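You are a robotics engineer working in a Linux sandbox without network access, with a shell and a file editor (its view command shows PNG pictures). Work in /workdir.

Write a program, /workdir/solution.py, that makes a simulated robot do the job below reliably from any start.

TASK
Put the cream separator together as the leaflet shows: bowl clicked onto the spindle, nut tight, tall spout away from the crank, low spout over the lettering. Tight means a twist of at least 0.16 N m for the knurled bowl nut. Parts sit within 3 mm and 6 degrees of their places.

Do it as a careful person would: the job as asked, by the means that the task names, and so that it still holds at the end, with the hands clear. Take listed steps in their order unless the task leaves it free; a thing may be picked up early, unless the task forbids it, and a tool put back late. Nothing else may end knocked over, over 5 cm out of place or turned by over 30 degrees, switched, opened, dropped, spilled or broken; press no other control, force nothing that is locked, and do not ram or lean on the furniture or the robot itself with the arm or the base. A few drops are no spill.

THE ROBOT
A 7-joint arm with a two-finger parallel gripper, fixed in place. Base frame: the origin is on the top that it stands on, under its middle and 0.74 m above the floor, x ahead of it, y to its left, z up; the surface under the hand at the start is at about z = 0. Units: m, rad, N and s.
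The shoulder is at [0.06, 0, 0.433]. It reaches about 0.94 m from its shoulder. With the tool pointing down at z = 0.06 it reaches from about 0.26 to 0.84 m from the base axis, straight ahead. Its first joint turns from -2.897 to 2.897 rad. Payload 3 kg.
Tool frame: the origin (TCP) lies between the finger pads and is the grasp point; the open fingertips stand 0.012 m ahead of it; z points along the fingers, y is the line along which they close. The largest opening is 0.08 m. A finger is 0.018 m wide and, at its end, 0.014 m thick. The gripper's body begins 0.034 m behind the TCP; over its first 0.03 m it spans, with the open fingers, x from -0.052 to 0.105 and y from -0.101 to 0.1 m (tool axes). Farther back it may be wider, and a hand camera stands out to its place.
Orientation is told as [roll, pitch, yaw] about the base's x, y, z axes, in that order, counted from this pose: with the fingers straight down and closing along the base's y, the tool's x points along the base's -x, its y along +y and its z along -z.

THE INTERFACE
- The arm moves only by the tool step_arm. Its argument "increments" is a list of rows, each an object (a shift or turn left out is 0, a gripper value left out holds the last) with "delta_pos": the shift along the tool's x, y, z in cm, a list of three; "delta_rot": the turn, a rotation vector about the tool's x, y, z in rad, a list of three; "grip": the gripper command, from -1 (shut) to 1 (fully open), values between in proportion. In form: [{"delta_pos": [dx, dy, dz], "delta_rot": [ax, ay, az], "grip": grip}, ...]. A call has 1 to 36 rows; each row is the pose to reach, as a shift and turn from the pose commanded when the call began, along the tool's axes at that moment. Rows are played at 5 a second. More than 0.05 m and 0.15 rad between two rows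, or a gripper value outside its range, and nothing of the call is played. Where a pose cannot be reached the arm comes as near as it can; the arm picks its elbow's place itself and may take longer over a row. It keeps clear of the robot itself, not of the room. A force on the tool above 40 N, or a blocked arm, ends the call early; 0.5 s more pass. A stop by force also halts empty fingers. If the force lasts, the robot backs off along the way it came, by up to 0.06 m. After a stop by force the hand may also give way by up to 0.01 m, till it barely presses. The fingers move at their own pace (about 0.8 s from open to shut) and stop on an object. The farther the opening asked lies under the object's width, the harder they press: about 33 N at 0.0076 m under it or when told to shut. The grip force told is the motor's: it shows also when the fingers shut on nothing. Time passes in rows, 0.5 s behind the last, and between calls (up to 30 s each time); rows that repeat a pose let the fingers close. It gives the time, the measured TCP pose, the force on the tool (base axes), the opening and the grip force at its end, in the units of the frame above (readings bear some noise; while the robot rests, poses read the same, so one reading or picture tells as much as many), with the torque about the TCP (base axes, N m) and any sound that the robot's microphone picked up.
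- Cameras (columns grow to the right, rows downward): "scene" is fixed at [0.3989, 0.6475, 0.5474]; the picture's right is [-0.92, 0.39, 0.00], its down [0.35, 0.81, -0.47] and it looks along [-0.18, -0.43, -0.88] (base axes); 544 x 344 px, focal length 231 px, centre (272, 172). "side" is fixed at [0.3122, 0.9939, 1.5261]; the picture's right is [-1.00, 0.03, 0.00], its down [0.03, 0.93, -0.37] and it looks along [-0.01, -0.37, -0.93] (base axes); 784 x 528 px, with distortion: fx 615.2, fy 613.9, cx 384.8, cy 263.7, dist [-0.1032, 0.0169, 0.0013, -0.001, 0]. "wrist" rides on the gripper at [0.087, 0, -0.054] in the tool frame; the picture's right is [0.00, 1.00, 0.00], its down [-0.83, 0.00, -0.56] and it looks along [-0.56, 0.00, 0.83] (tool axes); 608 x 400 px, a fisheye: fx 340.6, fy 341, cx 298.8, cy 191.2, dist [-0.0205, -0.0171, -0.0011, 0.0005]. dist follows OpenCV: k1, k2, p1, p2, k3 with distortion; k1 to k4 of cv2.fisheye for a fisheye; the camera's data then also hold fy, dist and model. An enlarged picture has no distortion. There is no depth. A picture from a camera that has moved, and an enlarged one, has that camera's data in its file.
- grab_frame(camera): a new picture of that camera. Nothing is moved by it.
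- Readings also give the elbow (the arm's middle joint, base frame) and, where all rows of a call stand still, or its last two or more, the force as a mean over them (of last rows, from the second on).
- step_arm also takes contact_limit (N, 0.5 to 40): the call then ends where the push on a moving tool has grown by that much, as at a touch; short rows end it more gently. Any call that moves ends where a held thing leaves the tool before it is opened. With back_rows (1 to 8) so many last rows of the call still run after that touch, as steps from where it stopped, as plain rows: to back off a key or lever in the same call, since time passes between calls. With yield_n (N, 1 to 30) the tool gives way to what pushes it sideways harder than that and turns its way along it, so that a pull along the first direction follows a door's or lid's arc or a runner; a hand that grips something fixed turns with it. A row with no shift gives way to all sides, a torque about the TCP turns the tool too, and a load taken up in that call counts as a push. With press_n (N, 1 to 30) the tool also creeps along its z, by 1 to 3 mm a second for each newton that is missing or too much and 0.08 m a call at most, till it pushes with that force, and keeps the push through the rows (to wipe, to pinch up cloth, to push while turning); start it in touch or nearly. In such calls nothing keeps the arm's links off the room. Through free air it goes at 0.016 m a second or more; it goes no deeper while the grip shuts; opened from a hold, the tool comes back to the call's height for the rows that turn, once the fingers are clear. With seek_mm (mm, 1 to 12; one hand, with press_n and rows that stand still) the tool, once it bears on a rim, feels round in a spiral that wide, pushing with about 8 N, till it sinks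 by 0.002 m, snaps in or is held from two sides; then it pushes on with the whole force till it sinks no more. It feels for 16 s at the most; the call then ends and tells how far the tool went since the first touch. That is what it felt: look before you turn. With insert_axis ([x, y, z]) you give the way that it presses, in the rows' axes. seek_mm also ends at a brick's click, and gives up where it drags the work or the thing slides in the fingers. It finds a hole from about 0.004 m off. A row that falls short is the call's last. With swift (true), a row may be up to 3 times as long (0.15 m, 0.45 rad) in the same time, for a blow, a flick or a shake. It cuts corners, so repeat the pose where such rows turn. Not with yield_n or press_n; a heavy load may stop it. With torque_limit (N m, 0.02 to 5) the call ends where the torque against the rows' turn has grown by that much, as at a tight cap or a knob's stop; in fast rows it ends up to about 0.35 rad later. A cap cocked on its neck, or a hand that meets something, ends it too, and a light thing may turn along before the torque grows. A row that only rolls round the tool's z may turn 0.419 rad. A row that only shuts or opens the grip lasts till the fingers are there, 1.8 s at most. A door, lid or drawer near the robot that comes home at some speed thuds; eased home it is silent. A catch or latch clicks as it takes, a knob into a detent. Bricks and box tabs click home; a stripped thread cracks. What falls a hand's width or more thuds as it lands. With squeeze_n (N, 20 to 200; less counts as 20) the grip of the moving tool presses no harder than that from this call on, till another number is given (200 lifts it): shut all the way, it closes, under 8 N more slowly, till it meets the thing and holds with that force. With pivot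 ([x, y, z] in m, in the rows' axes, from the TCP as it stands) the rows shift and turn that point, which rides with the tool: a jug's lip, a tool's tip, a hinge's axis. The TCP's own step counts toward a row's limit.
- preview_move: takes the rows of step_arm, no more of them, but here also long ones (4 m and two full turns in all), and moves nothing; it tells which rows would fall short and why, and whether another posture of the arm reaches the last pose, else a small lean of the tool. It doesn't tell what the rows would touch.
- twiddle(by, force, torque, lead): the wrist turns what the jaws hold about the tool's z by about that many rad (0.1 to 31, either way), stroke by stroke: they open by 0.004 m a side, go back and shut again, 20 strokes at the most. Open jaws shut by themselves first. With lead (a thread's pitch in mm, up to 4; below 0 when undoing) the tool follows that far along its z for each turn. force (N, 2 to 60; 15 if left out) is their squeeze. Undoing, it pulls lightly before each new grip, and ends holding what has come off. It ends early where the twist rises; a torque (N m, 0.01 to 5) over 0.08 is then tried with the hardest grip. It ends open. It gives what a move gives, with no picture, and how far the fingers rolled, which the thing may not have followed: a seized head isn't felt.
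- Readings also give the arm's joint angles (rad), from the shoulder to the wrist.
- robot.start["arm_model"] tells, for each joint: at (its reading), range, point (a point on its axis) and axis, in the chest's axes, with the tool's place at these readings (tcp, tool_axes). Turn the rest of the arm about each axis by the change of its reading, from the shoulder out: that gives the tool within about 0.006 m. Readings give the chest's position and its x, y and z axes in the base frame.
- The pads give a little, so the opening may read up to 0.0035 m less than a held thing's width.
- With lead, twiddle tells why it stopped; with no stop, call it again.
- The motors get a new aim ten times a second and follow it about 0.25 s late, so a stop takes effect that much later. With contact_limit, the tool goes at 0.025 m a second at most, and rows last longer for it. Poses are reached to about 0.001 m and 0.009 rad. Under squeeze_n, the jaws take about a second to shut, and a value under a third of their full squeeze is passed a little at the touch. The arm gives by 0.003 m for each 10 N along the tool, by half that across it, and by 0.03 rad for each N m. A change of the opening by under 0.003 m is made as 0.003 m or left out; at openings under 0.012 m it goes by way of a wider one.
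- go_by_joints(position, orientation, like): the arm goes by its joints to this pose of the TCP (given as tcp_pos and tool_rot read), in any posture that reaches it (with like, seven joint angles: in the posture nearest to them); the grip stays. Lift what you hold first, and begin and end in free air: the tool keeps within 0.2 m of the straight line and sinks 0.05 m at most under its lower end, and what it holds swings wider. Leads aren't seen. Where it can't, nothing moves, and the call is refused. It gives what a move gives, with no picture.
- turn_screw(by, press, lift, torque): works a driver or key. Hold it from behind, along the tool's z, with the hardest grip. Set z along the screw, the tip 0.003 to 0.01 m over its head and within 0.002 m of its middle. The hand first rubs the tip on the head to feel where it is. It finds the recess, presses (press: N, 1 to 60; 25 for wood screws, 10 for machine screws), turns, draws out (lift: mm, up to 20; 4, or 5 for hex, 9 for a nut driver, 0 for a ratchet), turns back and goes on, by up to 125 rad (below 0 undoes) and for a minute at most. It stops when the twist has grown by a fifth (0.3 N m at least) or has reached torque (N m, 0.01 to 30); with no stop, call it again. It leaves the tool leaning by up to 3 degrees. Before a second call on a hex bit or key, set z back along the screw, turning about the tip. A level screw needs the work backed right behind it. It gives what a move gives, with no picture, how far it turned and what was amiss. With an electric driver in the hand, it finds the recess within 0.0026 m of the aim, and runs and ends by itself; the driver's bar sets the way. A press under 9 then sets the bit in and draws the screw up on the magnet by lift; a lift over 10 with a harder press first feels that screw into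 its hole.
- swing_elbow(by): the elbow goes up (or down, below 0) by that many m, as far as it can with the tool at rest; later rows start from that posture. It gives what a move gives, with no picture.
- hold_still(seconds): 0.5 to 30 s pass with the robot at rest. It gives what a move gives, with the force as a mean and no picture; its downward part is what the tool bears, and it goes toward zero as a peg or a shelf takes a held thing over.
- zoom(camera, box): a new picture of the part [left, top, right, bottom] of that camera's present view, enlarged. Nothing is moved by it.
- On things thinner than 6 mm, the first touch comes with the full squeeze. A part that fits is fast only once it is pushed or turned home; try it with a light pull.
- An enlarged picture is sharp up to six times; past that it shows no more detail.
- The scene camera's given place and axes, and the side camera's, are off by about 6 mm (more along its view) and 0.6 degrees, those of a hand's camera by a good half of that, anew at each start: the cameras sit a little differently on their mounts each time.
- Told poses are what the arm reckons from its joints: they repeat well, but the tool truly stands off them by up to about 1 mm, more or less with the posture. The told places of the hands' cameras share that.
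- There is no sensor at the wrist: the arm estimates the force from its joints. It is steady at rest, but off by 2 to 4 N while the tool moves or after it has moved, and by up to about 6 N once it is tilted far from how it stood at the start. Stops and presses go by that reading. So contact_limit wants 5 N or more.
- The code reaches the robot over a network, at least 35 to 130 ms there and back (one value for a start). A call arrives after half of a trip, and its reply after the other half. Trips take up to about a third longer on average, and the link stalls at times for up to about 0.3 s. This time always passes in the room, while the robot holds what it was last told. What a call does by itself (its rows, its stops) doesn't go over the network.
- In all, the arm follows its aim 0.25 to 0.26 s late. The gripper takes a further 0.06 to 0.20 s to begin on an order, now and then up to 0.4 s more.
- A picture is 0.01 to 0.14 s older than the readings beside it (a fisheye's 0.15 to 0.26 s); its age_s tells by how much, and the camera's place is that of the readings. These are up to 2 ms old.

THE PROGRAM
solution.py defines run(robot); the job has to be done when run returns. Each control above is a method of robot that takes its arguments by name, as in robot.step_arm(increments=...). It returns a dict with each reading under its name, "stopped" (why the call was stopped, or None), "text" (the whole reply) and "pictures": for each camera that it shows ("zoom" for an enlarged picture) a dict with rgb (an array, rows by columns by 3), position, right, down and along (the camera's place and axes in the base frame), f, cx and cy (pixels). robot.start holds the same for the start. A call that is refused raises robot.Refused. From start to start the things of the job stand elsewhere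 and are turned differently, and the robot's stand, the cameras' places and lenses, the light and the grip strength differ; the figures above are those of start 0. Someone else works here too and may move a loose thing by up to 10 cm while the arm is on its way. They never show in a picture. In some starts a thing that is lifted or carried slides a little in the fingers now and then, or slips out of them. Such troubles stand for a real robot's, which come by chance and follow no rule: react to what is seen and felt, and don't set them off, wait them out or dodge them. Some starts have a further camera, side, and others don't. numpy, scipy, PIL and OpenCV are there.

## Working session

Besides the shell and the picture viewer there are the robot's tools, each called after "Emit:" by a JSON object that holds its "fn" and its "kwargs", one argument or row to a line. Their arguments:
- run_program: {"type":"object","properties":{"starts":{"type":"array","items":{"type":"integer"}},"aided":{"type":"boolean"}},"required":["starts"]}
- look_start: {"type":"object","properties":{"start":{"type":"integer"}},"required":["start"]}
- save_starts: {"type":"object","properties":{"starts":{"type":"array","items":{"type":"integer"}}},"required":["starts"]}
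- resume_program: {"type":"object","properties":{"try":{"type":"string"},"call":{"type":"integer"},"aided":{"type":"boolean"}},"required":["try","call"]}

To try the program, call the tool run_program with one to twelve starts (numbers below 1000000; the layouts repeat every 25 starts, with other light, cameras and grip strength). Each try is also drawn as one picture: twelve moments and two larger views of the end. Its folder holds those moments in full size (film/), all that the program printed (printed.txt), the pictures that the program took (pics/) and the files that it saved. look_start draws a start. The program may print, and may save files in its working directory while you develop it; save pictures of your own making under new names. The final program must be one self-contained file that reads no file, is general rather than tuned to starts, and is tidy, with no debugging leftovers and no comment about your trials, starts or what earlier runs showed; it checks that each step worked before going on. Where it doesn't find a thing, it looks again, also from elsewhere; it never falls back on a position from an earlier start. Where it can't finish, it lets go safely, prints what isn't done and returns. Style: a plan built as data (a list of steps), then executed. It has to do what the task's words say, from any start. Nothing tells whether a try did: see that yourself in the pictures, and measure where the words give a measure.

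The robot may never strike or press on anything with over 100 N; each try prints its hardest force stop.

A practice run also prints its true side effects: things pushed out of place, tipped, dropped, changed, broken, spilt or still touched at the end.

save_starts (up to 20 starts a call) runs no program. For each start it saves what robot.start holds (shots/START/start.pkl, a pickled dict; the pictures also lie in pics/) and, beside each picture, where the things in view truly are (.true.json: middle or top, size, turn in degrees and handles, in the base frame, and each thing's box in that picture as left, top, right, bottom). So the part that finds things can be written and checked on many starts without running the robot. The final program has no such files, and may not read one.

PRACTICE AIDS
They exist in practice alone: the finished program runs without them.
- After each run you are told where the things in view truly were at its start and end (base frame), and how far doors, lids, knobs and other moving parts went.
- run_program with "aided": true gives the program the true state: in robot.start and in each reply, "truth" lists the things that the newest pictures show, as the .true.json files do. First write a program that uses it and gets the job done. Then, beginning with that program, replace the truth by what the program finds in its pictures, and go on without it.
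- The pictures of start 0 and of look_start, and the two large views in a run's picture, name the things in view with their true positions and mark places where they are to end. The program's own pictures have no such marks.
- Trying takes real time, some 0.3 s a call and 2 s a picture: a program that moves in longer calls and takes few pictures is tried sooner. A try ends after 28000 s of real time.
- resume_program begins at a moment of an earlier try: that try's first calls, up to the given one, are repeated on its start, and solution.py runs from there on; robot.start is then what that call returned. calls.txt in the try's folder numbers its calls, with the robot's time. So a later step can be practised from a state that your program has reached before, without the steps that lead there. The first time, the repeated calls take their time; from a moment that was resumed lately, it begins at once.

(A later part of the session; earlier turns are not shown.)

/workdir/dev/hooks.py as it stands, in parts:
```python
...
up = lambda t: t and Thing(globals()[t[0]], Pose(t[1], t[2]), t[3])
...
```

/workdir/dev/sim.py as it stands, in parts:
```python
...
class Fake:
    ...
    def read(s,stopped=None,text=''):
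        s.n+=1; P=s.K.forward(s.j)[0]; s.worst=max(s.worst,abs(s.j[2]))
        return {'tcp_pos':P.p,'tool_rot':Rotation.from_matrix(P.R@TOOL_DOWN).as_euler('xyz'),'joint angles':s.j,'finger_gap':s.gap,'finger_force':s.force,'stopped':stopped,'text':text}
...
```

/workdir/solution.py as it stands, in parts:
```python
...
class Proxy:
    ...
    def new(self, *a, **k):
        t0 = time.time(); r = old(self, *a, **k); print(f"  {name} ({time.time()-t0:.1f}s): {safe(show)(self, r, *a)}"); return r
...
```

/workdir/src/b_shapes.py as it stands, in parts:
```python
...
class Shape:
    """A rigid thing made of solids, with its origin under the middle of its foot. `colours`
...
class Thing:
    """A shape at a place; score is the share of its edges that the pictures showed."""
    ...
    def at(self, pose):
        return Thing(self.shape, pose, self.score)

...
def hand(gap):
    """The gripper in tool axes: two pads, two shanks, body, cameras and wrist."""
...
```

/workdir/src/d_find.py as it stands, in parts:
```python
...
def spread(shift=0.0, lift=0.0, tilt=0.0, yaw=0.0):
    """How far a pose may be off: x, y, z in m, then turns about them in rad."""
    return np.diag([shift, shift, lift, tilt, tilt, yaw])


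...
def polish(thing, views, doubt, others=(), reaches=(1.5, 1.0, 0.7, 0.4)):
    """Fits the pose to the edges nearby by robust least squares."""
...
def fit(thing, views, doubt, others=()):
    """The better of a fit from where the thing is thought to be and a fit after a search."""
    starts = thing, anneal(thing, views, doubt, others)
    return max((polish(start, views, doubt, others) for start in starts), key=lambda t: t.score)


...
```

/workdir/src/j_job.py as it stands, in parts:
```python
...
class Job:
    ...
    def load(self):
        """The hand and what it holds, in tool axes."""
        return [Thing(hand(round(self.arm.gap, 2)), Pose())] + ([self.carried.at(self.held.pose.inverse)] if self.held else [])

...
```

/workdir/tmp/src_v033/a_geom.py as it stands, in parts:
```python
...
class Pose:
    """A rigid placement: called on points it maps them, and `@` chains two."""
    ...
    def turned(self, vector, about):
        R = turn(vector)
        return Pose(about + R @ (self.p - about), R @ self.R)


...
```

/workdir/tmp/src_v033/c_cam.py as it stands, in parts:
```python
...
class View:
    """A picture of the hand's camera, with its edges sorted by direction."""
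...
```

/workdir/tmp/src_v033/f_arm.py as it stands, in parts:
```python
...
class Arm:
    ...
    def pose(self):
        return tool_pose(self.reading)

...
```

```bash
cd /workdir && export OMP_NUM_THREADS=1 && cat > tmp/w05.py <<'EOF'
exec(open('/workdir/tmp/at.py').read())
import glob
for path in sorted(glob.glob('/workdir/runs/03[123]_start*')):
    run=path.split('/')[-1]
    try: V=pickle.load(open(f'/workdir/runs/{run}/views.pkl','rb'))
    except Exception as e: print(run,'none'); continue
    F=sorted((f for f in glob.glob(f'/workdir/runs/{run}/pics/*.png') if not f.split('/')[-1].startswith('000_')),key=lambda f:int(f.split('/')[-1].split('_')[0]))
    if len(F)!=len(V): print(run,'mismatch'); continue
    out=[]
    for k,r in enumerate(V):
        for f in r.get('fits',[]):
            if f['result'][0]=='NUT' and f['who']=='inspect':
                part=up(f['result']); tool=Pose(*r['tool'])
                v=View(dict(r['pic'],rgb=cv2.imread(F[k])[...,::-1].copy()),Pose(*r['corr']),Thing(Shape(*hand(r['gap']).solids[:7]),tool))
                nut=fit(part,[v],spread(0.004,0.003,0.06,0.05),[])
                over=nut.at(nut.pose.turned(nut.pose.R[:,1]*math.pi,nut.middle))
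                a,b=(polish(g,[v],spread(0.001,0.001,0.02),[]) for g in (nut,over))
                out.append(f"t{math.degrees(nut.pose.tilt):.0f} {a.score:.2f}/{b.score:.2f}{' FLIP' if b.score>a.score+0.04 else ''}")
                break
    print(run,*out,sep=' | ',flush=True)
EOF
(timeout 560 python3 dev/sim.py 033_start71 > tmp/o1.txt 2>&1 &) ; timeout 500 python3 tmp/w05.py; cat tmp/o1.txt
```

```text
031_start20 | t0 0.80/0.56
031_start21 | t1 0.80/0.58
031_start22
031_start23 | t0 0.79/0.56
031_start24 | t0 0.77/0.58
031_start51 | t0 0.79/0.54
031_start56 | t0 0.78/0.57
031_start58 | t31 0.78/0.58
031_start64
031_start65 | t0 0.79/0.53 | t1 0.75/0.55 | t1 0.79/0.55
031_start68 | t0 0.80/0.55
031_start69
032_start45 | t0 0.79/0.54
032_start46 | t1 0.78/0.59
032_start47 | t0 0.75/0.57
032_start50 | t1 0.72/0.49 | t0 0.73/0.54
032_start52 | t1 0.80/0.55
032_start53 | t0 0.79/0.55
032_start59 | t35 0.45/0.37 | t1 0.80/0.55
032_start61 | t0 0.78/0.54
032_start63 | t0 0.76/0.57 | t0 0.78/0.54
032_start67 | t1 0.77/0.58 | t0 0.77/0.56
032_start89 | t0 0.79/0.56
032_start94 | t1 0.79/0.54
033_start114 | t0 0.80/0.54
033_start119 | t1 0.79/0.57
033_start70 | t0 0.80/0.56 | t0 0.69/0.80 FLIP | t0 0.71/0.81 FLIP | t1 0.68/0.79 FLIP | t0 0.68/0.78 FLIP | t2 0.66/0.75 FLIP
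033_start71 | t0 0.80/0.57
033_start72 | t1 0.78/0.52
033_start75 | t0 0.79/0.55
033_start76 | t0 0.78/0.57
033_start81 | t0 0.79/0.55
033_start82 | t0 0.80/0.53
033_start83 | t31 0.79/0.61
033_start87 | t0 0.79/0.55
033_start90 | t1 0.72/0.55 | t0 0.80/0.57
```

```bash
cd /workdir && for i in $(seq 1 40); do pgrep -f dev/sim.py >/dev/null || break; sleep 5; done; cat tmp/o1.txt; rm -rf tmp/src_v034; cp -r src tmp/src_v034; cat src/*.py > solution.py; python3 -m pyflakes solution.py 2>&1 | head; python3 - <<'EOF'
import types
ns={}
exec(compile(open('/workdir/solution.py').read(),'solution.py','exec'),ns)
print('run' in ns, len(open('/workdir/solution.py').read().splitlines()))
EOF
grep -n "open(\|pickle\|truth\|LOG" solution.py; head -40 solution.py
```

```text
## 033_start71
bowl bottom: there was no room for the hand round it
   bowl bottom noroute t0skimmg0/15 t16bowl g1/29 t0skimmg0/0 t0skimmg0/0 shove t105g0/0 t106g0/48 calls 130 j3 0.1
python3.13: No module named pyflakes
True 2101
import itertools
import math
import re
import time
from copy import copy
from dataclasses import dataclass, replace
from functools import cached_property, lru_cache

import cv2
import numpy as np
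from scipy.optimize import least_squares
from scipy.spatial.transform import Rotation

MM = 1e-3
UP = np.array([0.0, 0.0, 1.0])
TOOL_DOWN = np.diag([-1.0, 1.0, -1.0])


class Trouble(Exception):
    """A step did not work out; the text says what was seen or felt."""


# ---------------------------------------------------------------- geometry

def norm(v):
    return np.sqrt(np.einsum("...i,...i", v, v))


def unit(v):
    v = np.asarray(v, float)
    return v / (norm(v)[..., None] + 1e-12)


def turn(vector):
    return cv2.Rodrigues(np.asarray(vector, float))[0]


def turn_of(matrix):
    return Rotation.from_matrix(matrix).as_rotvec()
```

```bash
cd /workdir && sleep 45; cat tmp/o1.txt; pkill -f dev/sim.py; sleep 1; ps aux | grep "python3" | grep -v grep | head; df -h /workdir | tail -1
```

```text
## 033_start71
bowl bottom: there was no room for the hand round it
   bowl bottom noroute t0skimmg0/15 t16bowl g1/29 t0skimmg0/0 t0skimmg0/0 shove t105g0/0 t106g0/48 calls 130 j3 0.1
   stopper aside12/18 t102g3/12 aside12/15 t86g0/41 calls 59 j3 0.2
   284s
/dev/vda        252G  6.5G   75G   8% /
```

Emit:
{"fn": "run_program", "kwargs": {
  "starts": [95,96,100,115,77,78,79,80,84,85,86,88],
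  "aided": false
}}

```text
start 95: the program ran to its end; ended at 965 s after 442 calls; force stops 0; side effects: none; picture: runs/034_start95/film.png
truly, at the start (base frame, m): copper distributor middle [0.709, 0.16, 0.022], turned -10.0 degrees; skimming disc middle [0.552, 0.276, 0.022], turned 135.0 degrees; skimming disc middle [0.488, 0.339, 0.022], turned 135.0 degrees; skimming disc middle [0.443, 0.414, 0.022], turned 43.0 degrees; skimming disc middle [0.249, 0.468, 0.022], turned -109.0 degrees; skimming disc middle [0.389, 0.491, 0.022], turned 101.0 degrees; skimming disc middle [0.233, 0.594, 0.022], turned 135.0 degrees; brass top disc middle [0.615, 0.212, 0.023], turned 135.0 degrees; bowl hood middle [0.366, 0.067, 0.064], turned 147.0 degrees; tall milk spout middle [0.491, -0.038, 0.054], turned 63.0 degrees; low cream spout middle [0.547, 0.138, 0.031], turned -45.0 degrees; float chamber middle [0.152, 0.513, 0.03], turned 135.0 degrees; copper float middle [0.043, 0.663, 0.023], turned 149.0 degrees; milk tank middle [0.0, 0.544, 0.044], turned 135.0 degrees; tank stopper middle [0.07, 0.336, 0.04], turned -17.0 degrees; bowl bottom middle [0.431, 0.24, 0.073], turned 135.0 degrees
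truly, at the end (base frame, m): copper distributor middle [0.286, 0.329, 0.124], turned 38.0 degrees; skimming disc middle [0.286, 0.329, 0.174], turned 172.0 degrees; skimming disc middle [0.286, 0.329, 0.184], turned -156.0 degrees; skimming disc middle [0.286, 0.329, 0.134], turned 45.0 degrees; skimming disc middle [0.286, 0.329, 0.164], turned -143.0 degrees; skimming disc middle [0.286, 0.329, 0.154], turned 110.0 degrees; skimming disc middle [0.286, 0.329, 0.144], turned 123.0 degrees; brass top disc middle [0.286, 0.329, 0.194], turned 159.0 degrees; bowl hood middle [0.286, 0.328, 0.166], turned 179.0 degrees; tall milk spout middle [0.307, 0.308, 0.172], turned -45.0 degrees; low cream spout middle [0.307, 0.35, 0.229], turned 45.0 degrees; float chamber middle [0.286, 0.329, 0.262], turned 104.0 degrees; copper float middle [0.286, 0.329, 0.265], turned -126.0 degrees; milk tank middle [0.286, 0.329, 0.307], turned 93.0 degrees; tank stopper middle [0.286, 0.329, 0.324], turned -31.0 degrees; bowl bottom middle [0.286, 0.329, 0.169], turned 156.0 degrees
hood: it does not go down
nut: it slipped out of the fingers
tank: it slipped out of the fingers
stopper: it slipped out of the fingers
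The separator is together.

start 96: the program ran to its end; ended at 1271 s after 566 calls; force stops 0; side effects: none; picture: runs/034_start96/film.png
truly, at the start (base frame, m): copper distributor middle [0.744, 0.117, 0.022], turned 153.0 degrees; skimming disc middle [0.587, 0.24, 0.022], turned 135.0 degrees; skimming disc middle [0.54, 0.32, 0.022], turned 114.0 degrees; skimming disc middle [0.474, 0.387, 0.022], turned -166.0 degrees; skimming disc middle [0.396, 0.431, 0.022], turned 135.0 degrees; skimming disc middle [0.361, 0.513, 0.022], turned -33.0 degrees; skimming disc middle [0.269, 0.559, 0.022], turned 135.0 degrees; brass top disc middle [0.651, 0.177, 0.023], turned 135.0 degrees; bowl hood middle [0.319, 0.087, 0.061], turned 131.0 degrees; tall milk spout middle [0.473, -0.059, 0.054], turned -156.0 degrees; low cream spout middle [0.582, 0.102, 0.031], turned -45.0 degrees; float chamber middle [0.213, 0.483, 0.03], turned -48.0 degrees; copper float middle [0.119, 0.731, 0.019], turned 66.0 degrees; milk tank middle [0.088, 0.56, 0.044], turned 143.0 degrees; tank stopper middle [0.139, 0.297, 0.016], turned 98.0 degrees; bowl bottom middle [0.423, 0.204, 0.033], turned -131.0 degrees
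truly, at the end (base frame, m): copper distributor middle [0.322, 0.293, 0.124], turned 179.0 degrees; skimming disc middle [0.322, 0.293, 0.174], turned 79.0 degrees; skimming disc middle [0.321, 0.293, 0.184], turned 156.0 degrees; skimming disc middle [0.321, 0.294, 0.134], turned -158.0 degrees; skimming disc middle [0.322, 0.294, 0.154], turned 126.0 degrees; skimming disc middle [0.322, 0.294, 0.164], turned -54.0 degrees; skimming disc middle [0.322, 0.294, 0.144], turned 113.0 degrees; brass top disc middle [0.321, 0.294, 0.194], turned 157.0 degrees; bowl hood middle [0.321, 0.294, 0.166], turned -166.0 degrees; tall milk spout middle [0.342, 0.273, 0.172], turned -45.0 degrees; low cream spout middle [0.343, 0.314, 0.229], turned 43.0 degrees; float chamber middle [0.322, 0.294, 0.262], turned -62.0 degrees; copper float middle [0.322, 0.294, 0.265], turned 36.0 degrees; milk tank middle [0.322, 0.294, 0.307], turned 88.0 degrees; tank stopper middle [0.322, 0.294, 0.324], turned 26.0 degrees; bowl bottom middle [0.322, 0.293, 0.169], turned -19.0 degrees
The separator is together.

start 100: the program ran to its end; ended at 1123 s after 477 calls; force stops 0; side effects: none; picture: runs/034_start100/film.png
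truly, at the start (base frame, m): copper distributor middle [0.72, 0.14, 0.012], turned 160.0 degrees; skimming disc middle [0.516, 0.311, 0.022], turned 135.0 degrees; skimming disc middle [0.369, 0.536, 0.021], turned -28.0 degrees; skimming disc middle [0.476, 0.429, 0.021], turned 114.0 degrees; skimming disc middle [0.226, 0.502, 0.022], turned 130.0 degrees; skimming disc middle [0.294, 0.591, 0.022], turned 112.0 degrees; skimming disc middle [0.199, 0.682, 0.022], turned 107.0 degrees; brass top disc middle [0.58, 0.247, 0.023], turned 135.0 degrees; bowl hood middle [0.315, 0.194, 0.064], turned 135.0 degrees; tall milk spout middle [0.446, 0.011, 0.054], turned -58.0 degrees; low cream spout middle [0.511, 0.173, 0.031], turned -45.0 degrees; float chamber middle [0.117, 0.548, 0.03], turned 135.0 degrees; copper float middle [0.01, 0.707, 0.023], turned 82.0 degrees; milk tank middle [-0.035, 0.58, 0.044], turned 135.0 degrees; tank stopper middle [0.069, 0.378, 0.017], turned -46.0 degrees; bowl bottom middle [0.375, 0.308, 0.04], turned 149.0 degrees
truly, at the end (base frame, m): copper distributor middle [0.251, 0.364, 0.124], turned -143.0 degrees; skimming disc middle [0.251, 0.364, 0.164], turned -152.0 degrees; skimming disc middle [0.251, 0.364, 0.184], turned -27.0 degrees; skimming disc middle [0.251, 0.364, 0.174], turned 142.0 degrees; skimming disc middle [0.251, 0.364, 0.144], turned 116.0 degrees; skimming disc middle [0.251, 0.364, 0.154], turned 115.0 degrees; skimming disc middle [0.251, 0.364, 0.134], turned 83.0 degrees; brass top disc middle [0.251, 0.364, 0.194], turned 172.0 degrees; bowl hood middle [0.251, 0.364, 0.166], turned 165.0 degrees; tall milk spout middle [0.271, 0.344, 0.172], turned -45.0 degrees; low cream spout middle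 [0.272, 0.385, 0.229], turned 45.0 degrees; float chamber middle [0.251, 0.364, 0.262], turned 119.0 degrees; copper float middle [0.251, 0.364, 0.265], turned -31.0 degrees; milk tank middle [0.25, 0.364, 0.307], turned 96.0 degrees; tank stopper middle [0.25, 0.365, 0.324], turned -177.0 degrees; bowl bottom middle [0.251, 0.364, 0.169], turned -43.0 degrees
disc 2: things are not where they were
The separator is together.

start 115: the program ran to its end; ended at 1181 s after 516 calls; force stops 0; side effects: none; picture: runs/034_start115/film.png
truly, at the start (base frame, m): copper distributor middle [0.479, -0.23, 0.018], turned 165.0 degrees; skimming disc middle [0.585, 0.005, 0.022], turned 90.0 degrees; skimming disc middle [0.62, 0.095, 0.022], turned -156.0 degrees; skimming disc middle [0.318, 0.155, 0.022], turned 25.0 degrees; skimming disc middle [0.612, 0.262, 0.022], turned 36.0 degrees; skimming disc middle [0.625, 0.363, 0.022], turned -144.0 degrees; skimming disc middle [0.585, 0.455, 0.022], turned 90.0 degrees; brass top disc middle [0.585, -0.085, 0.023], turned 90.0 degrees; bowl hood middle [0.314, -0.007, 0.064], turned -107.0 degrees; tall milk spout middle [0.313, -0.177, 0.054], turned -162.0 degrees; low cream spout middle [0.484, -0.09, 0.031], turned -90.0 degrees; float chamber middle [0.455, 0.39, 0.03], turned -132.0 degrees; copper float middle [0.611, 0.64, 0.023], turned 4.0 degrees; milk tank middle [0.45, 0.602, 0.044], turned -8.0 degrees; tank stopper middle [0.33, 0.368, 0.018], turned 97.0 degrees; bowl bottom middle [0.475, 0.065, 0.073], turned 90.0 degrees
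truly, at the end (base frame, m): copper distributor middle [0.435, 0.23, 0.124], turned -137.0 degrees; skimming disc middle [0.435, 0.23, 0.154], turned 112.0 degrees; skimming disc middle [0.435, 0.23, 0.164], turned -102.0 degrees; skimming disc middle [0.435, 0.23, 0.184], turned -14.0 degrees; skimming disc middle [0.435, 0.23, 0.144], turned 50.0 degrees; skimming disc middle [0.435, 0.23, 0.174], turned -154.0 degrees; skimming disc middle [0.435, 0.23, 0.134], turned 80.0 degrees; brass top disc middle [0.435, 0.23, 0.194], turned -113.0 degrees; bowl hood middle [0.435, 0.23, 0.166], turned -22.0 degrees; tall milk spout middle [0.435, 0.201, 0.172], turned -90.0 degrees; low cream spout middle [0.464, 0.229, 0.229], turned 0.0 degrees; float chamber middle [0.434, 0.23, 0.262], turned -129.0 degrees; copper float middle [0.434, 0.229, 0.265], turned -84.0 degrees; milk tank middle [0.435, 0.231, 0.307], turned -41.0 degrees; tank stopper middle [0.435, 0.231, 0.324], turned -151.0 degrees; bowl bottom middle [0.435, 0.23, 0.169], turned 125.0 degrees
bowl bottom: things are not where they were
float chamber: it slipped out of the fingers
stopper: the fingers did not close on it as they should
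stopper: it slipped out of the fingers
The separator is together.

start 77: the program ran to its end; ended at 1029 s after 446 calls; force stops 1, the hardest at 40 N; side effects: none; picture: runs/034_start77/film.png
truly, at the start (base frame, m): copper distributor middle [0.706, 0.071, 0.012], turned 165.0 degrees; skimming disc middle [0.551, 0.276, 0.022], turned 135.0 degrees; skimming disc middle [0.524, 0.371, 0.022], turned 41.0 degrees; skimming disc middle [0.433, 0.429, 0.022], turned -16.0 degrees; skimming disc middle [0.344, 0.465, 0.022], turned -52.0 degrees; skimming disc middle [0.297, 0.53, 0.022], turned 135.0 degrees; skimming disc middle [0.233, 0.594, 0.022], turned 135.0 degrees; brass top disc middle [0.615, 0.212, 0.023], turned 135.0 degrees; bowl hood middle [0.362, 0.129, 0.064], turned -83.0 degrees; tall milk spout middle [0.423, -0.029, 0.048], turned -91.0 degrees; low cream spout middle [0.547, 0.138, 0.031], turned -45.0 degrees; float chamber middle [0.162, 0.421, 0.03], turned -168.0 degrees; copper float middle [0.001, 0.717, 0.013], turned 166.0 degrees; milk tank middle [0.027, 0.534, 0.044], turned 41.0 degrees; tank stopper middle [0.078, 0.361, 0.016], turned -46.0 degrees; bowl bottom middle [0.431, 0.24, 0.073], turned 135.0 degrees
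truly, at the end (base frame, m): copper distributor middle [0.286, 0.329, 0.124], turned -117.0 degrees; skimming disc middle [0.286, 0.329, 0.154], turned 176.0 degrees; skimming disc middle [0.286, 0.329, 0.184], turned 59.0 degrees; skimming disc middle [0.287, 0.329, 0.134], turned 77.0 degrees; skimming disc middle [0.287, 0.329, 0.164], turned -65.0 degrees; skimming disc middle [0.287, 0.329, 0.174], turned 115.0 degrees; skimming disc middle [0.287, 0.329, 0.144], turned 114.0 degrees; brass top disc middle [0.286, 0.329, 0.194], turned 176.0 degrees; bowl hood middle [0.286, 0.329, 0.166], turned -54.0 degrees; tall milk spout middle [0.308, 0.308, 0.172], turned -45.0 degrees; low cream spout middle [0.307, 0.35, 0.229], turned 45.0 degrees; float chamber middle [0.286, 0.329, 0.262], turned 163.0 degrees; copper float middle [0.286, 0.33, 0.265], turned -176.0 degrees; milk tank middle [0.286, 0.329, 0.307], turned -11.0 degrees; tank stopper middle [0.286, 0.329, 0.324], turned -33.0 degrees; bowl bottom middle [0.286, 0.329, 0.169], turned 153.0 degrees
distributor: it slipped out of the fingers
hood: it does not go down
stopper: it slipped out of the fingers
stopper: things are not where they were
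The separator is together.

start 78: the program ran to its end; ended at 985 s after 435 calls; force stops 0; side effects: none; picture: runs/034_start78/film.png
truly, at the start (base frame, m): copper distributor middle [0.537, -0.342, 0.012], turned 144.0 degrees; skimming disc middle [0.585, -0.095, 0.022], turned 90.0 degrees; skimming disc middle [0.572, -0.003, 0.022], turned 162.0 degrees; skimming disc middle [0.619, 0.086, 0.022], turned -18.0 degrees; skimming disc middle [0.598, 0.208, 0.022], turned 58.0 degrees; skimming disc middle [0.621, 0.336, 0.022], turned 167.0 degrees; skimming disc middle [0.478, 0.25, 0.022], turned -83.0 degrees; brass top disc middle [0.585, -0.185, 0.023], turned 90.0 degrees; bowl hood middle [0.319, -0.02, 0.064], turned 85.0 degrees; tall milk spout middle [0.257, -0.198, 0.047], turned 135.0 degrees; low cream spout middle [0.484, -0.189, 0.031], turned -90.0 degrees; float chamber middle [0.47, 0.355, 0.03], turned 90.0 degrees; copper float middle [0.577, 0.615, 0.013], turned 120.0 degrees; milk tank middle [0.385, 0.485, 0.044], turned 90.0 degrees; tank stopper middle [0.286, 0.274, 0.04], turned 97.0 degrees; bowl bottom middle [0.478, 0.015, 0.033], turned 25.0 degrees
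truly, at the end (base frame, m): copper distributor middle [0.435, 0.13, 0.124], turned -152.0 degrees; skimming disc middle [0.435, 0.13, 0.174], turned 129.0 degrees; skimming disc middle [0.435, 0.13, 0.164], turned -131.0 degrees; skimming disc middle [0.435, 0.13, 0.154], turned 6.0 degrees; skimming disc middle [0.435, 0.13, 0.144], turned 44.0 degrees; skimming disc middle [0.435, 0.13, 0.184], turned 169.0 degrees; skimming disc middle [0.435, 0.13, 0.134], turned -158.0 degrees; brass top disc middle [0.435, 0.13, 0.194], turned 142.0 degrees; bowl hood middle [0.435, 0.13, 0.166], turned 142.0 degrees; tall milk spout middle [0.436, 0.101, 0.172], turned -90.0 degrees; low cream spout middle [0.464, 0.13, 0.229], turned 0.0 degrees; float chamber middle [0.435, 0.131, 0.262], turned 58.0 degrees; copper float middle [0.435, 0.131, 0.265], turned 160.0 degrees; milk tank middle [0.435, 0.131, 0.307], turned 49.0 degrees; tank stopper middle [0.435, 0.131, 0.324], turned 79.0 degrees; bowl bottom middle [0.435, 0.13, 0.169], turned -152.0 degrees
The separator is together.

start 79: the program ran to its end; ended at 988 s after 444 calls; force stops 0; side effects: none; picture: runs/034_start79/film.png
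truly, at the start (base frame, m): copper distributor middle [0.22, -0.643, 0.022], turned -106.0 degrees; skimming disc middle [0.343, -0.501, 0.022], turned -44.0 degrees; skimming disc middle [0.41, -0.417, 0.022], turned 45.0 degrees; skimming disc middle [0.518, -0.376, 0.022], turned -50.0 degrees; skimming disc middle [0.577, -0.256, 0.022], turned 62.0 degrees; skimming disc middle [0.377, -0.056, 0.022], turned 13.0 degrees; skimming disc middle [0.664, -0.21, 0.022], turned -177.0 degrees; brass top disc middle [0.283, -0.544, 0.023], turned 45.0 degrees; bowl hood middle [0.238, -0.244, 0.064], turned 145.0 degrees; tall milk spout middle [0.102, -0.391, 0.054], turned -145.0 degrees; low cream spout middle [0.208, -0.476, 0.031], turned -135.0 degrees; float chamber middle [0.535, -0.083, 0.03], turned 127.0 degrees; copper float middle [0.83, -0.047, 0.023], turned -50.0 degrees; milk tank middle [0.677, 0.04, 0.044], turned 76.0 degrees; tank stopper middle [0.484, -0.004, 0.05], turned 45.0 degrees; bowl bottom middle [0.311, -0.361, 0.073], turned 45.0 degrees
truly, at the end (base frame, m): copper distributor middle [0.399, -0.215, 0.124], turned -60.0 degrees; skimming disc middle [0.399, -0.216, 0.144], turned -5.0 degrees; skimming disc middle [0.399, -0.216, 0.134], turned 110.0 degrees; skimming disc middle [0.399, -0.216, 0.154], turned -31.0 degrees; skimming disc middle [0.4, -0.216, 0.164], turned 42.0 degrees; skimming disc middle [0.4, -0.216, 0.184], turned -56.0 degrees; skimming disc middle [0.4, -0.216, 0.174], turned -178.0 degrees; brass top disc middle [0.4, -0.216, 0.194], turned 111.0 degrees; bowl hood middle [0.4, -0.216, 0.166], turned 156.0 degrees; tall milk spout middle [0.38, -0.236, 0.172], turned -135.0 degrees; low cream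 spout middle [0.42, -0.236, 0.229], turned -45.0 degrees; float chamber middle [0.4, -0.216, 0.262], turned 139.0 degrees; copper float middle [0.4, -0.216, 0.265], turned 31.0 degrees; milk tank middle [0.4, -0.216, 0.307], turned 47.0 degrees; tank stopper middle [0.4, -0.216, 0.324], turned 11.0 degrees; bowl bottom middle [0.399, -0.216, 0.169], turned 54.0 degrees
top disc: it slipped out of the fingers
hood: it does not go down
The separator is together.

start 80: the program ran to its end; ended at 1020 s after 445 calls; force stops 0; side effects: none; picture: runs/034_start80/film.png
truly, at the start (base frame, m): copper distributor middle [0.64, 0.034, 0.018], turned 162.0 degrees; skimming disc middle [0.552, 0.276, 0.022], turned 135.0 degrees; skimming disc middle [0.496, 0.346, 0.022], turned 102.0 degrees; skimming disc middle [0.424, 0.403, 0.022], turned 135.0 degrees; skimming disc middle [0.395, 0.492, 0.022], turned 76.0 degrees; skimming disc middle [0.297, 0.53, 0.022], turned 135.0 degrees; skimming disc middle [0.262, 0.63, 0.022], turned 149.0 degrees; brass top disc middle [0.615, 0.212, 0.023], turned 135.0 degrees; bowl hood middle [0.275, 0.173, 0.064], turned 142.0 degrees; tall milk spout middle [0.498, -0.011, 0.054], turned 116.0 degrees; low cream spout middle [0.547, 0.138, 0.031], turned -45.0 degrees; float chamber middle [0.138, 0.474, 0.03], turned -41.0 degrees; copper float middle [0.053, 0.773, 0.013], turned -55.0 degrees; milk tank middle [0.005, 0.569, 0.044], turned 122.0 degrees; tank stopper middle [0.055, 0.363, 0.04], turned 177.0 degrees; bowl bottom middle [0.431, 0.24, 0.073], turned 135.0 degrees
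truly, at the end (base frame, m): copper distributor middle [0.286, 0.329, 0.124], turned -168.0 degrees; skimming disc middle [0.287, 0.329, 0.154], turned 169.0 degrees; skimming disc middle [0.287, 0.329, 0.184], turned 154.0 degrees; skimming disc middle [0.287, 0.329, 0.134], turned 177.0 degrees; skimming disc middle [0.287, 0.329, 0.144], turned 82.0 degrees; skimming disc middle [0.287, 0.329, 0.174], turned 128.0 degrees; skimming disc middle [0.287, 0.329, 0.164], turned 113.0 degrees; brass top disc middle [0.287, 0.329, 0.194], turned -172.0 degrees; bowl hood middle [0.286, 0.328, 0.166], turned -175.0 degrees; tall milk spout middle [0.307, 0.308, 0.172], turned -45.0 degrees; low cream spout middle [0.307, 0.349, 0.229], turned 45.0 degrees; float chamber middle [0.286, 0.329, 0.262], turned -81.0 degrees; copper float middle [0.286, 0.329, 0.265], turned -132.0 degrees; milk tank middle [0.285, 0.329, 0.307], turned 92.0 degrees; tank stopper middle [0.285, 0.33, 0.324], turned 129.0 degrees; bowl bottom middle [0.286, 0.329, 0.169], turned 157.0 degrees
The separator is together.

start 84: the program ran to its end; ended at 1235 s after 574 calls; force stops 0; side effects: none; picture: runs/034_start84/film.png
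truly, at the start (base frame, m): copper distributor middle [0.569, -0.23, 0.022], turned -165.0 degrees; skimming disc middle [0.535, -0.045, 0.022], turned 90.0 degrees; skimming disc middle [0.535, 0.045, 0.022], turned 90.0 degrees; skimming disc middle [0.267, 0.128, 0.022], turned 96.0 degrees; skimming disc middle [0.574, 0.219, 0.022], turned 74.0 degrees; skimming disc middle [0.57, 0.328, 0.022], turned 96.0 degrees; skimming disc middle [0.578, 0.418, 0.022], turned -149.0 degrees; brass top disc middle [0.535, -0.135, 0.023], turned 90.0 degrees; bowl hood middle [0.262, 0.007, 0.064], turned -24.0 degrees; tall milk spout middle [0.267, -0.218, 0.055], turned 18.0 degrees; low cream spout middle [0.434, -0.139, 0.031], turned -90.0 degrees; float chamber middle [0.407, 0.376, 0.03], turned -16.0 degrees; copper float middle [0.485, 0.66, 0.013], turned 65.0 degrees; milk tank middle [0.381, 0.535, 0.044], turned 90.0 degrees; tank stopper middle [0.243, 0.309, 0.013], turned 27.0 degrees; bowl bottom middle [0.38, 0.008, 0.033], turned -156.0 degrees
truly, at the end (base frame, m): copper distributor middle [0.384, 0.18, 0.124], turned -137.0 degrees; skimming disc middle [0.385, 0.18, 0.144], turned 121.0 degrees; skimming disc middle [0.385, 0.18, 0.184], turned -163.0 degrees; skimming disc middle [0.385, 0.18, 0.134], turned 31.0 degrees; skimming disc middle [0.385, 0.18, 0.154], turned 75.0 degrees; skimming disc middle [0.385, 0.18, 0.174], turned 95.0 degrees; skimming disc middle [0.385, 0.18, 0.164], turned 147.0 degrees; brass top disc middle [0.385, 0.179, 0.194], turned 159.0 degrees; bowl hood middle [0.384, 0.18, 0.166], turned 63.0 degrees; tall milk spout middle [0.384, 0.151, 0.172], turned -90.0 degrees; low cream spout middle [0.413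, 0.181, 0.229], turned -1.0 degrees; float chamber middle [0.385, 0.181, 0.262], turned -46.0 degrees; copper float middle [0.385, 0.182, 0.265], turned -41.0 degrees; milk tank middle [0.386, 0.181, 0.307], turned 64.0 degrees; tank stopper middle [0.386, 0.181, 0.324], turned 11.0 degrees; bowl bottom middle [0.385, 0.18, 0.169], turned -10.0 degrees
bowl bottom: there was no room for the hand round it
The separator is together.

start 85: the program ran to its end; ended at 989 s after 439 calls; force stops 0; side effects: none; picture: runs/034_start85/film.png
truly, at the start (base frame, m): copper distributor middle [0.681, 0.188, 0.022], turned 172.0 degrees; skimming disc middle [0.516, 0.311, 0.022], turned 135.0 degrees; skimming disc middle [0.433, 0.369, 0.022], turned 38.0 degrees; skimming disc middle [0.078, 0.364, 0.022], turned -114.0 degrees; skimming disc middle [0.298, 0.489, 0.022], turned -114.0 degrees; skimming disc middle [0.37, 0.422, 0.022], turned -126.0 degrees; skimming disc middle [0.187, 0.642, 0.022], turned -152.0 degrees; brass top disc middle [0.58, 0.248, 0.023], turned 135.0 degrees; bowl hood middle [0.327, 0.18, 0.064], turned -43.0 degrees; tall milk spout middle [0.379, -0.005, 0.047], turned 169.0 degrees; low cream spout middle [0.511, 0.173, 0.031], turned -45.0 degrees; float chamber middle [0.139, 0.52, 0.03], turned 110.0 degrees; copper float middle [-0.011, 0.763, 0.013], turned -82.0 degrees; milk tank middle [-0.035, 0.58, 0.044], turned 135.0 degrees; tank stopper middle [0.061, 0.388, 0.017], turned -102.0 degrees; bowl bottom middle [0.396, 0.276, 0.073], turned 135.0 degrees
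truly, at the end (base frame, m): copper distributor middle [0.251, 0.365, 0.124], turned -150.0 degrees; skimming disc middle [0.251, 0.364, 0.144], turned 150.0 degrees; skimming disc middle [0.251, 0.364, 0.154], turned 122.0 degrees; skimming disc middle [0.251, 0.364, 0.184], turned -115.0 degrees; skimming disc middle [0.25, 0.364, 0.164], turned 148.0 degrees; skimming disc middle [0.251, 0.364, 0.174], turned 161.0 degrees; skimming disc middle [0.251, 0.364, 0.134], turned 172.0 degrees; brass top disc middle [0.251, 0.364, 0.194], turned 172.0 degrees; bowl hood middle [0.251, 0.364, 0.166], turned -18.0 degrees; tall milk spout middle [0.271, 0.345, 0.172], turned -45.0 degrees; low cream spout middle [0.271, 0.385, 0.229], turned 45.0 degrees; float chamber middle [0.251, 0.365, 0.262], turned 110.0 degrees; copper float middle [0.251, 0.366, 0.265], turned -102.0 degrees; milk tank middle [0.251, 0.365, 0.307], turned 79.0 degrees; tank stopper middle [0.251, 0.365, 0.324], turned -64.0 degrees; bowl bottom middle [0.251, 0.364, 0.169], turned 155.0 degrees
bowl bottom: things are not where they were
The separator is together.

start 86: the program ran to its end; ended at 983 s after 445 calls; force stops 0; side effects: none; picture: runs/034_start86/film.png
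truly, at the start (base frame, m): copper distributor middle [0.634, 0.177, 0.019], turned 57.0 degrees; skimming disc middle [0.499, 0.35, 0.022], turned -127.0 degrees; skimming disc middle [0.445, 0.418, 0.022], turned -93.0 degrees; skimming disc middle [0.365, 0.509, 0.022], turned 50.0 degrees; skimming disc middle [0.29, 0.537, 0.022], turned 135.0 degrees; skimming disc middle [0.226, 0.609, 0.022], turned 121.0 degrees; skimming disc middle [0.172, 0.68, 0.022], turned 161.0 degrees; brass top disc middle [0.544, 0.283, 0.023], turned 135.0 degrees; bowl hood middle [0.272, 0.255, 0.064], turned -100.0 degrees; tall milk spout middle [0.351, 0.031, 0.046], turned -124.0 degrees; low cream spout middle [0.476, 0.208, 0.031], turned -45.0 degrees; float chamber middle [0.095, 0.57, 0.03], turned 105.0 degrees; copper float middle [0.063, 0.774, 0.023], turned 88.0 degrees; milk tank middle [-0.071, 0.615, 0.044], turned 135.0 degrees; tank stopper middle [0.024, 0.452, 0.019], turned -34.0 degrees; bowl bottom middle [0.361, 0.311, 0.073], turned 135.0 degrees
truly, at the end (base frame, m): copper distributor middle [0.215, 0.4, 0.124], turned 118.0 degrees; skimming disc middle [0.216, 0.4, 0.164], turned -79.0 degrees; skimming disc middle [0.216, 0.4, 0.154], turned -48.0 degrees; skimming disc middle [0.216, 0.4, 0.174], turned 64.0 degrees; skimming disc middle [0.216, 0.4, 0.134], turned 105.0 degrees; skimming disc middle [0.216, 0.4, 0.184], turned 115.0 degrees; skimming disc middle [0.216, 0.4, 0.144], turned 160.0 degrees; brass top disc middle [0.216, 0.4, 0.194], turned 23.0 degrees; bowl hood middle [0.215, 0.4, 0.166], turned -97.0 degrees; tall milk spout middle [0.236, 0.38, 0.172], turned -45.0 degrees; low cream spout middle [0.236, 0.42,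 0.229], turned 45.0 degrees; float chamber middle [0.215, 0.4, 0.262], turned 83.0 degrees; copper float middle [0.215, 0.4, 0.265], turned -6.0 degrees; milk tank middle [0.216, 0.4, 0.307], turned 109.0 degrees; tank stopper middle [0.216, 0.4, 0.324], turned -144.0 degrees; bowl bottom middle [0.216, 0.399, 0.169], turned 158.0 degrees
top disc: it slipped out of the fingers
hood: it does not go down
The separator is together.

start 88: the program ran to its end; ended at 1001 s after 441 calls; force stops 0; side effects: none; picture: runs/034_start88/film.png
truly, at the start (base frame, m): copper distributor middle [0.629, 0.202, 0.022], turned 41.0 degrees; skimming disc middle [0.481, 0.347, 0.022], turned 135.0 degrees; skimming disc middle [0.417, 0.41, 0.022], turned 135.0 degrees; skimming disc middle [0.37, 0.499, 0.022], turned 106.0 degrees; skimming disc middle [0.25, 0.523, 0.022], turned -39.0 degrees; skimming disc middle [0.265, 0.624, 0.022], turned 32.0 degrees; skimming disc middle [0.141, 0.728, 0.022], turned 90.0 degrees; brass top disc middle [0.544, 0.283, 0.023], turned 135.0 degrees; bowl hood middle [0.266, 0.257, 0.064], turned -133.0 degrees; tall milk spout middle [0.363, 0.041, 0.051], turned 81.0 degrees; low cream spout middle [0.476, 0.208, 0.031], turned -45.0 degrees; float chamber middle [0.081, 0.583, 0.03], turned 135.0 degrees; copper float middle [-0.005, 0.764, 0.023], turned -171.0 degrees; milk tank middle [-0.071, 0.615, 0.044], turned 135.0 degrees; tank stopper middle [0.01, 0.445, 0.018], turned 83.0 degrees; bowl bottom middle [0.361, 0.311, 0.073], turned 135.0 degrees
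truly, at the end (base frame, m): copper distributor middle [0.215, 0.4, 0.124], turned 96.0 degrees; skimming disc middle [0.215, 0.399, 0.134], turned 161.0 degrees; skimming disc middle [0.215, 0.4, 0.154], turned -163.0 degrees; skimming disc middle [0.215, 0.4, 0.174], turned 117.0 degrees; skimming disc middle [0.216, 0.4, 0.184], turned -53.0 degrees; skimming disc middle [0.215, 0.4, 0.164], turned 24.0 degrees; skimming disc middle [0.215, 0.4, 0.144], turned 61.0 degrees; brass top disc middle [0.215, 0.4, 0.194], turned -67.0 degrees; bowl hood middle [0.216, 0.4, 0.166], turned -128.0 degrees; tall milk spout middle [0.236, 0.379, 0.172], turned -45.0 degrees; low cream spout middle [0.236, 0.42, 0.229], turned 45.0 degrees; float chamber middle [0.215, 0.4, 0.262], turned 115.0 degrees; copper float middle [0.215, 0.4, 0.265], turned 141.0 degrees; milk tank middle [0.215, 0.4, 0.307], turned 103.0 degrees; tank stopper middle [0.215, 0.4, 0.324], turned -131.0 degrees; bowl bottom middle [0.216, 0.4, 0.169], turned 148.0 degrees
The separator is together.
```

```bash
cd /workdir && cat src/*.py | cmp - solution.py && echo "solution.py = clean build" ; ls runs/034_start95 runs/034_start95/film; head -c 1500 runs/034_start95/calls.txt; echo; grep -n -i "twiddle" runs/034_start95/calls.txt | cut -c1-400; echo; cat runs/034_start95/printed.txt | cut -c1-300
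```

```text
solution.py = clean build
runs/034_start95:
calls.txt
film
film.png
pics
printed.txt
solution.py

runs/034_start95/film:
00_0s.png
01_27s.png
02_52s.png
03_127s.png
04_170s.png
05_217s.png
06_270s.png
07_335s.png
08_416s.png
09_661s.png
10_816s.png
11_965s.png
1 0.8 s step_arm
2 3.0 s go_by_joints
3 3.5 s grab_frame
4 6.9 s go_by_joints
5 7.4 s zoom
6 7.9 s zoom
7 9.9 s go_by_joints
8 10.3 s zoom
9 13.1 s go_by_joints
10 13.6 s zoom
11 14.1 s zoom
12 16.3 s go_by_joints
13 16.7 s zoom
14 19.4 s go_by_joints
15 19.9 s zoom
16 20.4 s zoom
17 22.4 s go_by_joints
18 22.9 s zoom
19 26.8 s go_by_joints
20 27.2 s zoom
21 27.8 s zoom
22 33.4 s step_arm
23 37.6 s step_arm
24 40.2 s step_arm
25 40.7 s grab_frame
26 46.3 s step_arm
27 48.3 s step_arm
28 48.7 s zoom
29 51.2 s step_arm
30 51.6 s zoom
31 54.0 s step_arm
32 54.5 s zoom
33 57.2 s step_arm
34 57.6 s zoom
35 59.9 s step_arm
36 60.4 s zoom
37 93.1 s step_arm
38 93.6 s zoom
39 97.2 s step_arm
40 97.7 s zoom
41 104.3 s step_arm
42 108.5 s step_arm
43 109.2 s step_arm
44 109.7 s zoom
45 111.7 s step_arm
46 113.2 s step_arm
47 114.3 s step_arm
48 115.7 s step_arm
49 116.2 s zoom
50 119.3 s step_arm
51 119.8 s zoom
52 121.1 s step_arm
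53 124.2 s step_arm
54 125.5 s step_arm
55 127.0 s step_arm
56 128.7 s step_arm
57 130.5 s step_arm
58 131.9 s step_arm
59 133.1 s step_arm
60 133.5 s zoom
61 142.7 s step_arm
62 146.9 s step_arm
63 148.1 s step_arm
64 150.3 s step_arm
65 150.8 s zoom
66 152.2 s step_arm
67 153.7 s step_arm
68 154.8 s step_arm
69 156.3 s step_arm
70 156.8 s zoom
71 161.4 s step_arm
72 163.0 s step_arm
73 163.4 s zoom
74 164.7 s step_arm
75 168.8 s step_arm
76 170.0 s step_arm
77 171.0 s step_arm
78 172.3 s step_arm
79 173.5 s step_arm
80 173.9 s zoom
81 183.7 s step_arm
82 1
276:276 595.5 s twiddle
277:277 660.9 s twiddle
278:278 696.9 s twiddle

hood: it does not go down
nut: it slipped out of the fingers
tank: it slipped out of the fingers
stopper: it slipped out of the fingers
The separator is together.
```

View /workdir/runs/034_start95/film.png

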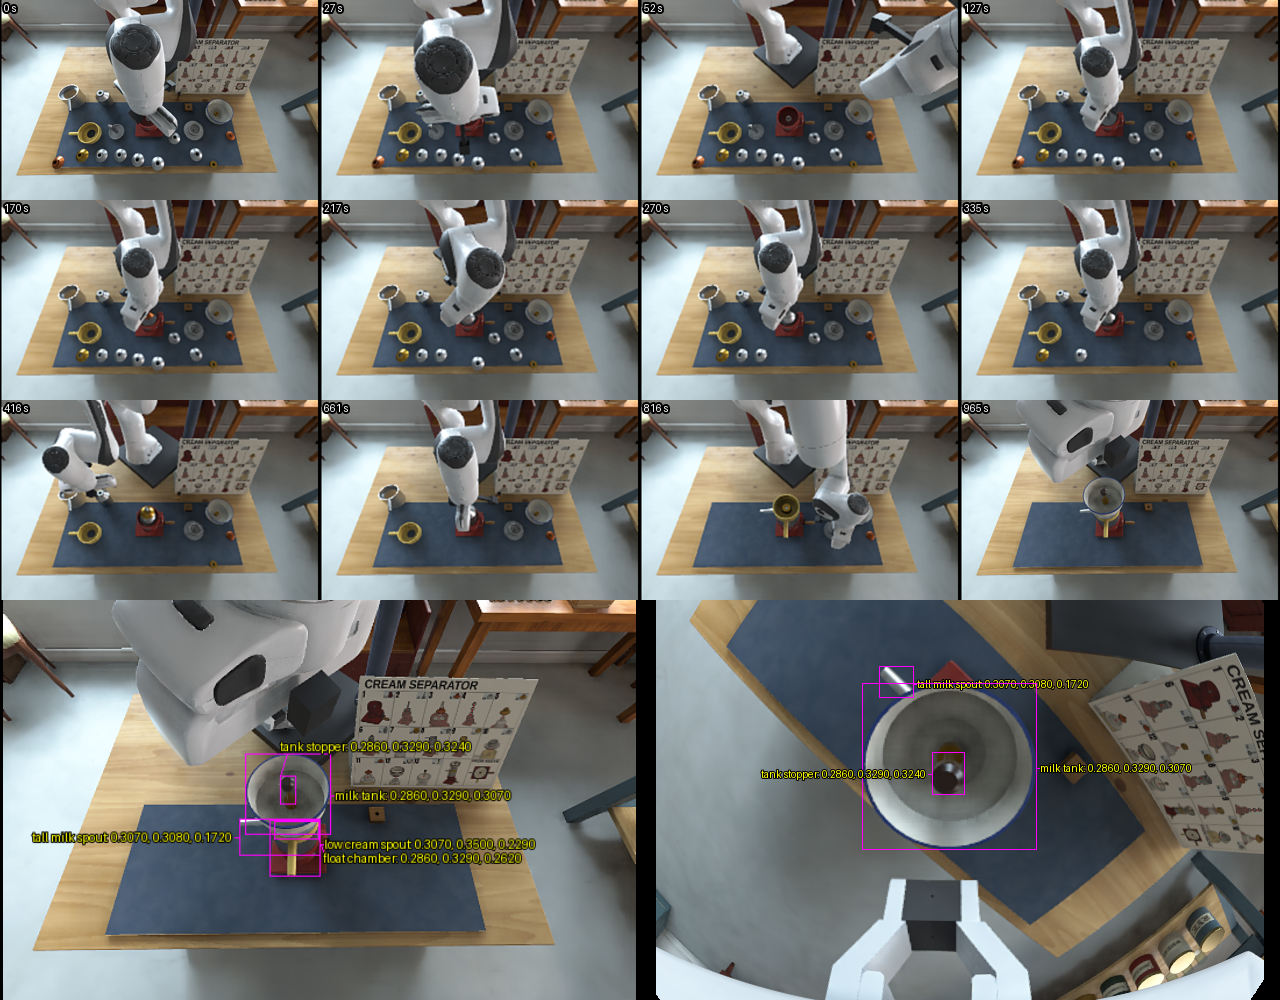

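```bash
cd /workdir && for r in runs/034_start*; do echo "$r twiddles: $(grep -c twiddle $r/calls.txt); slips: $(grep -c 'slipped' $r/printed.txt); nut notes: $(grep -c '^nut' $r/printed.txt); same file: $(cmp -s $r/solution.py solution.py && echo yes)"; done; echo; grep -h -i "twist" runs/033_start{72,76,81,82}/printed.txt | cut -c1-420; python3 - <<'EOF'
from PIL import Image, ImageDraw
import glob
runs=[95,96,100,115,77,78,79,80,84,85,86,88]
W,H=480,300
out=Image.new('RGB',(W*4,H*3))
for k,s in enumerate(runs):
    im=Image.open(sorted(glob.glob(f'runs/034_start{s}/film/*.png'))[-1]).convert('RGB').resize((W,H))
    ImageDraw.Draw(im).text((4,4),f'start {s}',fill=(255,255,0))
    out.paste(im,(W*(k%4),H*(k//4)))
out.save('tmp/ends034.png')
EOF
ls runs/034_start95/pics | head -8; ls runs/034_start95/pics | wc -l
```

```text
runs/034_start100 twiddles: 3; slips: 0; nut notes: 0; same file: yes
runs/034_start115 twiddles: 3; slips: 2; nut notes: 0; same file: yes
runs/034_start77 twiddles: 3; slips: 2; nut notes: 0; same file: yes
runs/034_start78 twiddles: 3; slips: 0; nut notes: 0; same file: yes
runs/034_start79 twiddles: 3; slips: 1; nut notes: 0; same file: yes
runs/034_start80 twiddles: 3; slips: 0; nut notes: 0; same file: yes
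runs/034_start84 twiddles: 3; slips: 0; nut notes: 0; same file: yes
runs/034_start85 twiddles: 3; slips: 0; nut notes: 0; same file: yes
runs/034_start86 twiddles: 3; slips: 1; nut notes: 0; same file: yes
runs/034_start88 twiddles: 3; slips: 0; nut notes: 0; same file: yes
runs/034_start95 twiddles: 3; slips: 3; nut notes: 1; same file: yes
runs/034_start96 twiddles: 3; slips: 0; nut notes: 0; same file: yes

    #332 twid0 {'by': 25, 'force': 20, 'torque': 0.25, 'lead': 2} t913.8 p[0.7 -0.8 222.6] e[0.0 0.0 0.0]r0 j0.23,0.05 F[0.4 -0.1 -1.9] g47.3/0 fingers rolled: 5.358 strokes: 4 stopped: the twist at the wrist rose to the torque asked for
    #331 twid0 {'by': 25, 'force': 20, 'torque': 0.25, 'lead': 2} t882.0 p[0.3 0.7 224.7] e[0.0 0.0 0.0]r0 j0.63,0.48 F[1.2 0.8 0.0] g47.3/0 fingers rolled: 5.445 strokes: 4 stopped: the twist at the wrist rose to the torque asked for
    #274 twid0 {'by': 25, 'force': 20, 'torque': 0.25, 'lead': 2} t850.8 p[-0.0 -0.5 224.7] e[0.0 0.0 0.0]r0 j0.23,0.06 F[2.0 0.5 -0.7] g47.9/0 fingers rolled: 5.184 strokes: 4 stopped: the twist at the wrist rose to the torque asked for
    #242 twid0 {'by': 25, 'force': 20, 'torque': 0.25, 'lead': 2} t623.1 p[-0.7 0.5 224.8] e[0.0 0.0 0.0]r0 j0.46,0.04 F[-0.4 -0.8 0.8] g47.8/0 fingers rolled: 5.253 strokes: 4 stopped: the twist at the wrist rose to the torque asked for
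000_scene.json
000_scene.png
000_side.json
000_side.png
000_wrist.json
000_wrist.png
003_wrist.json
003_wrist.png
232
```

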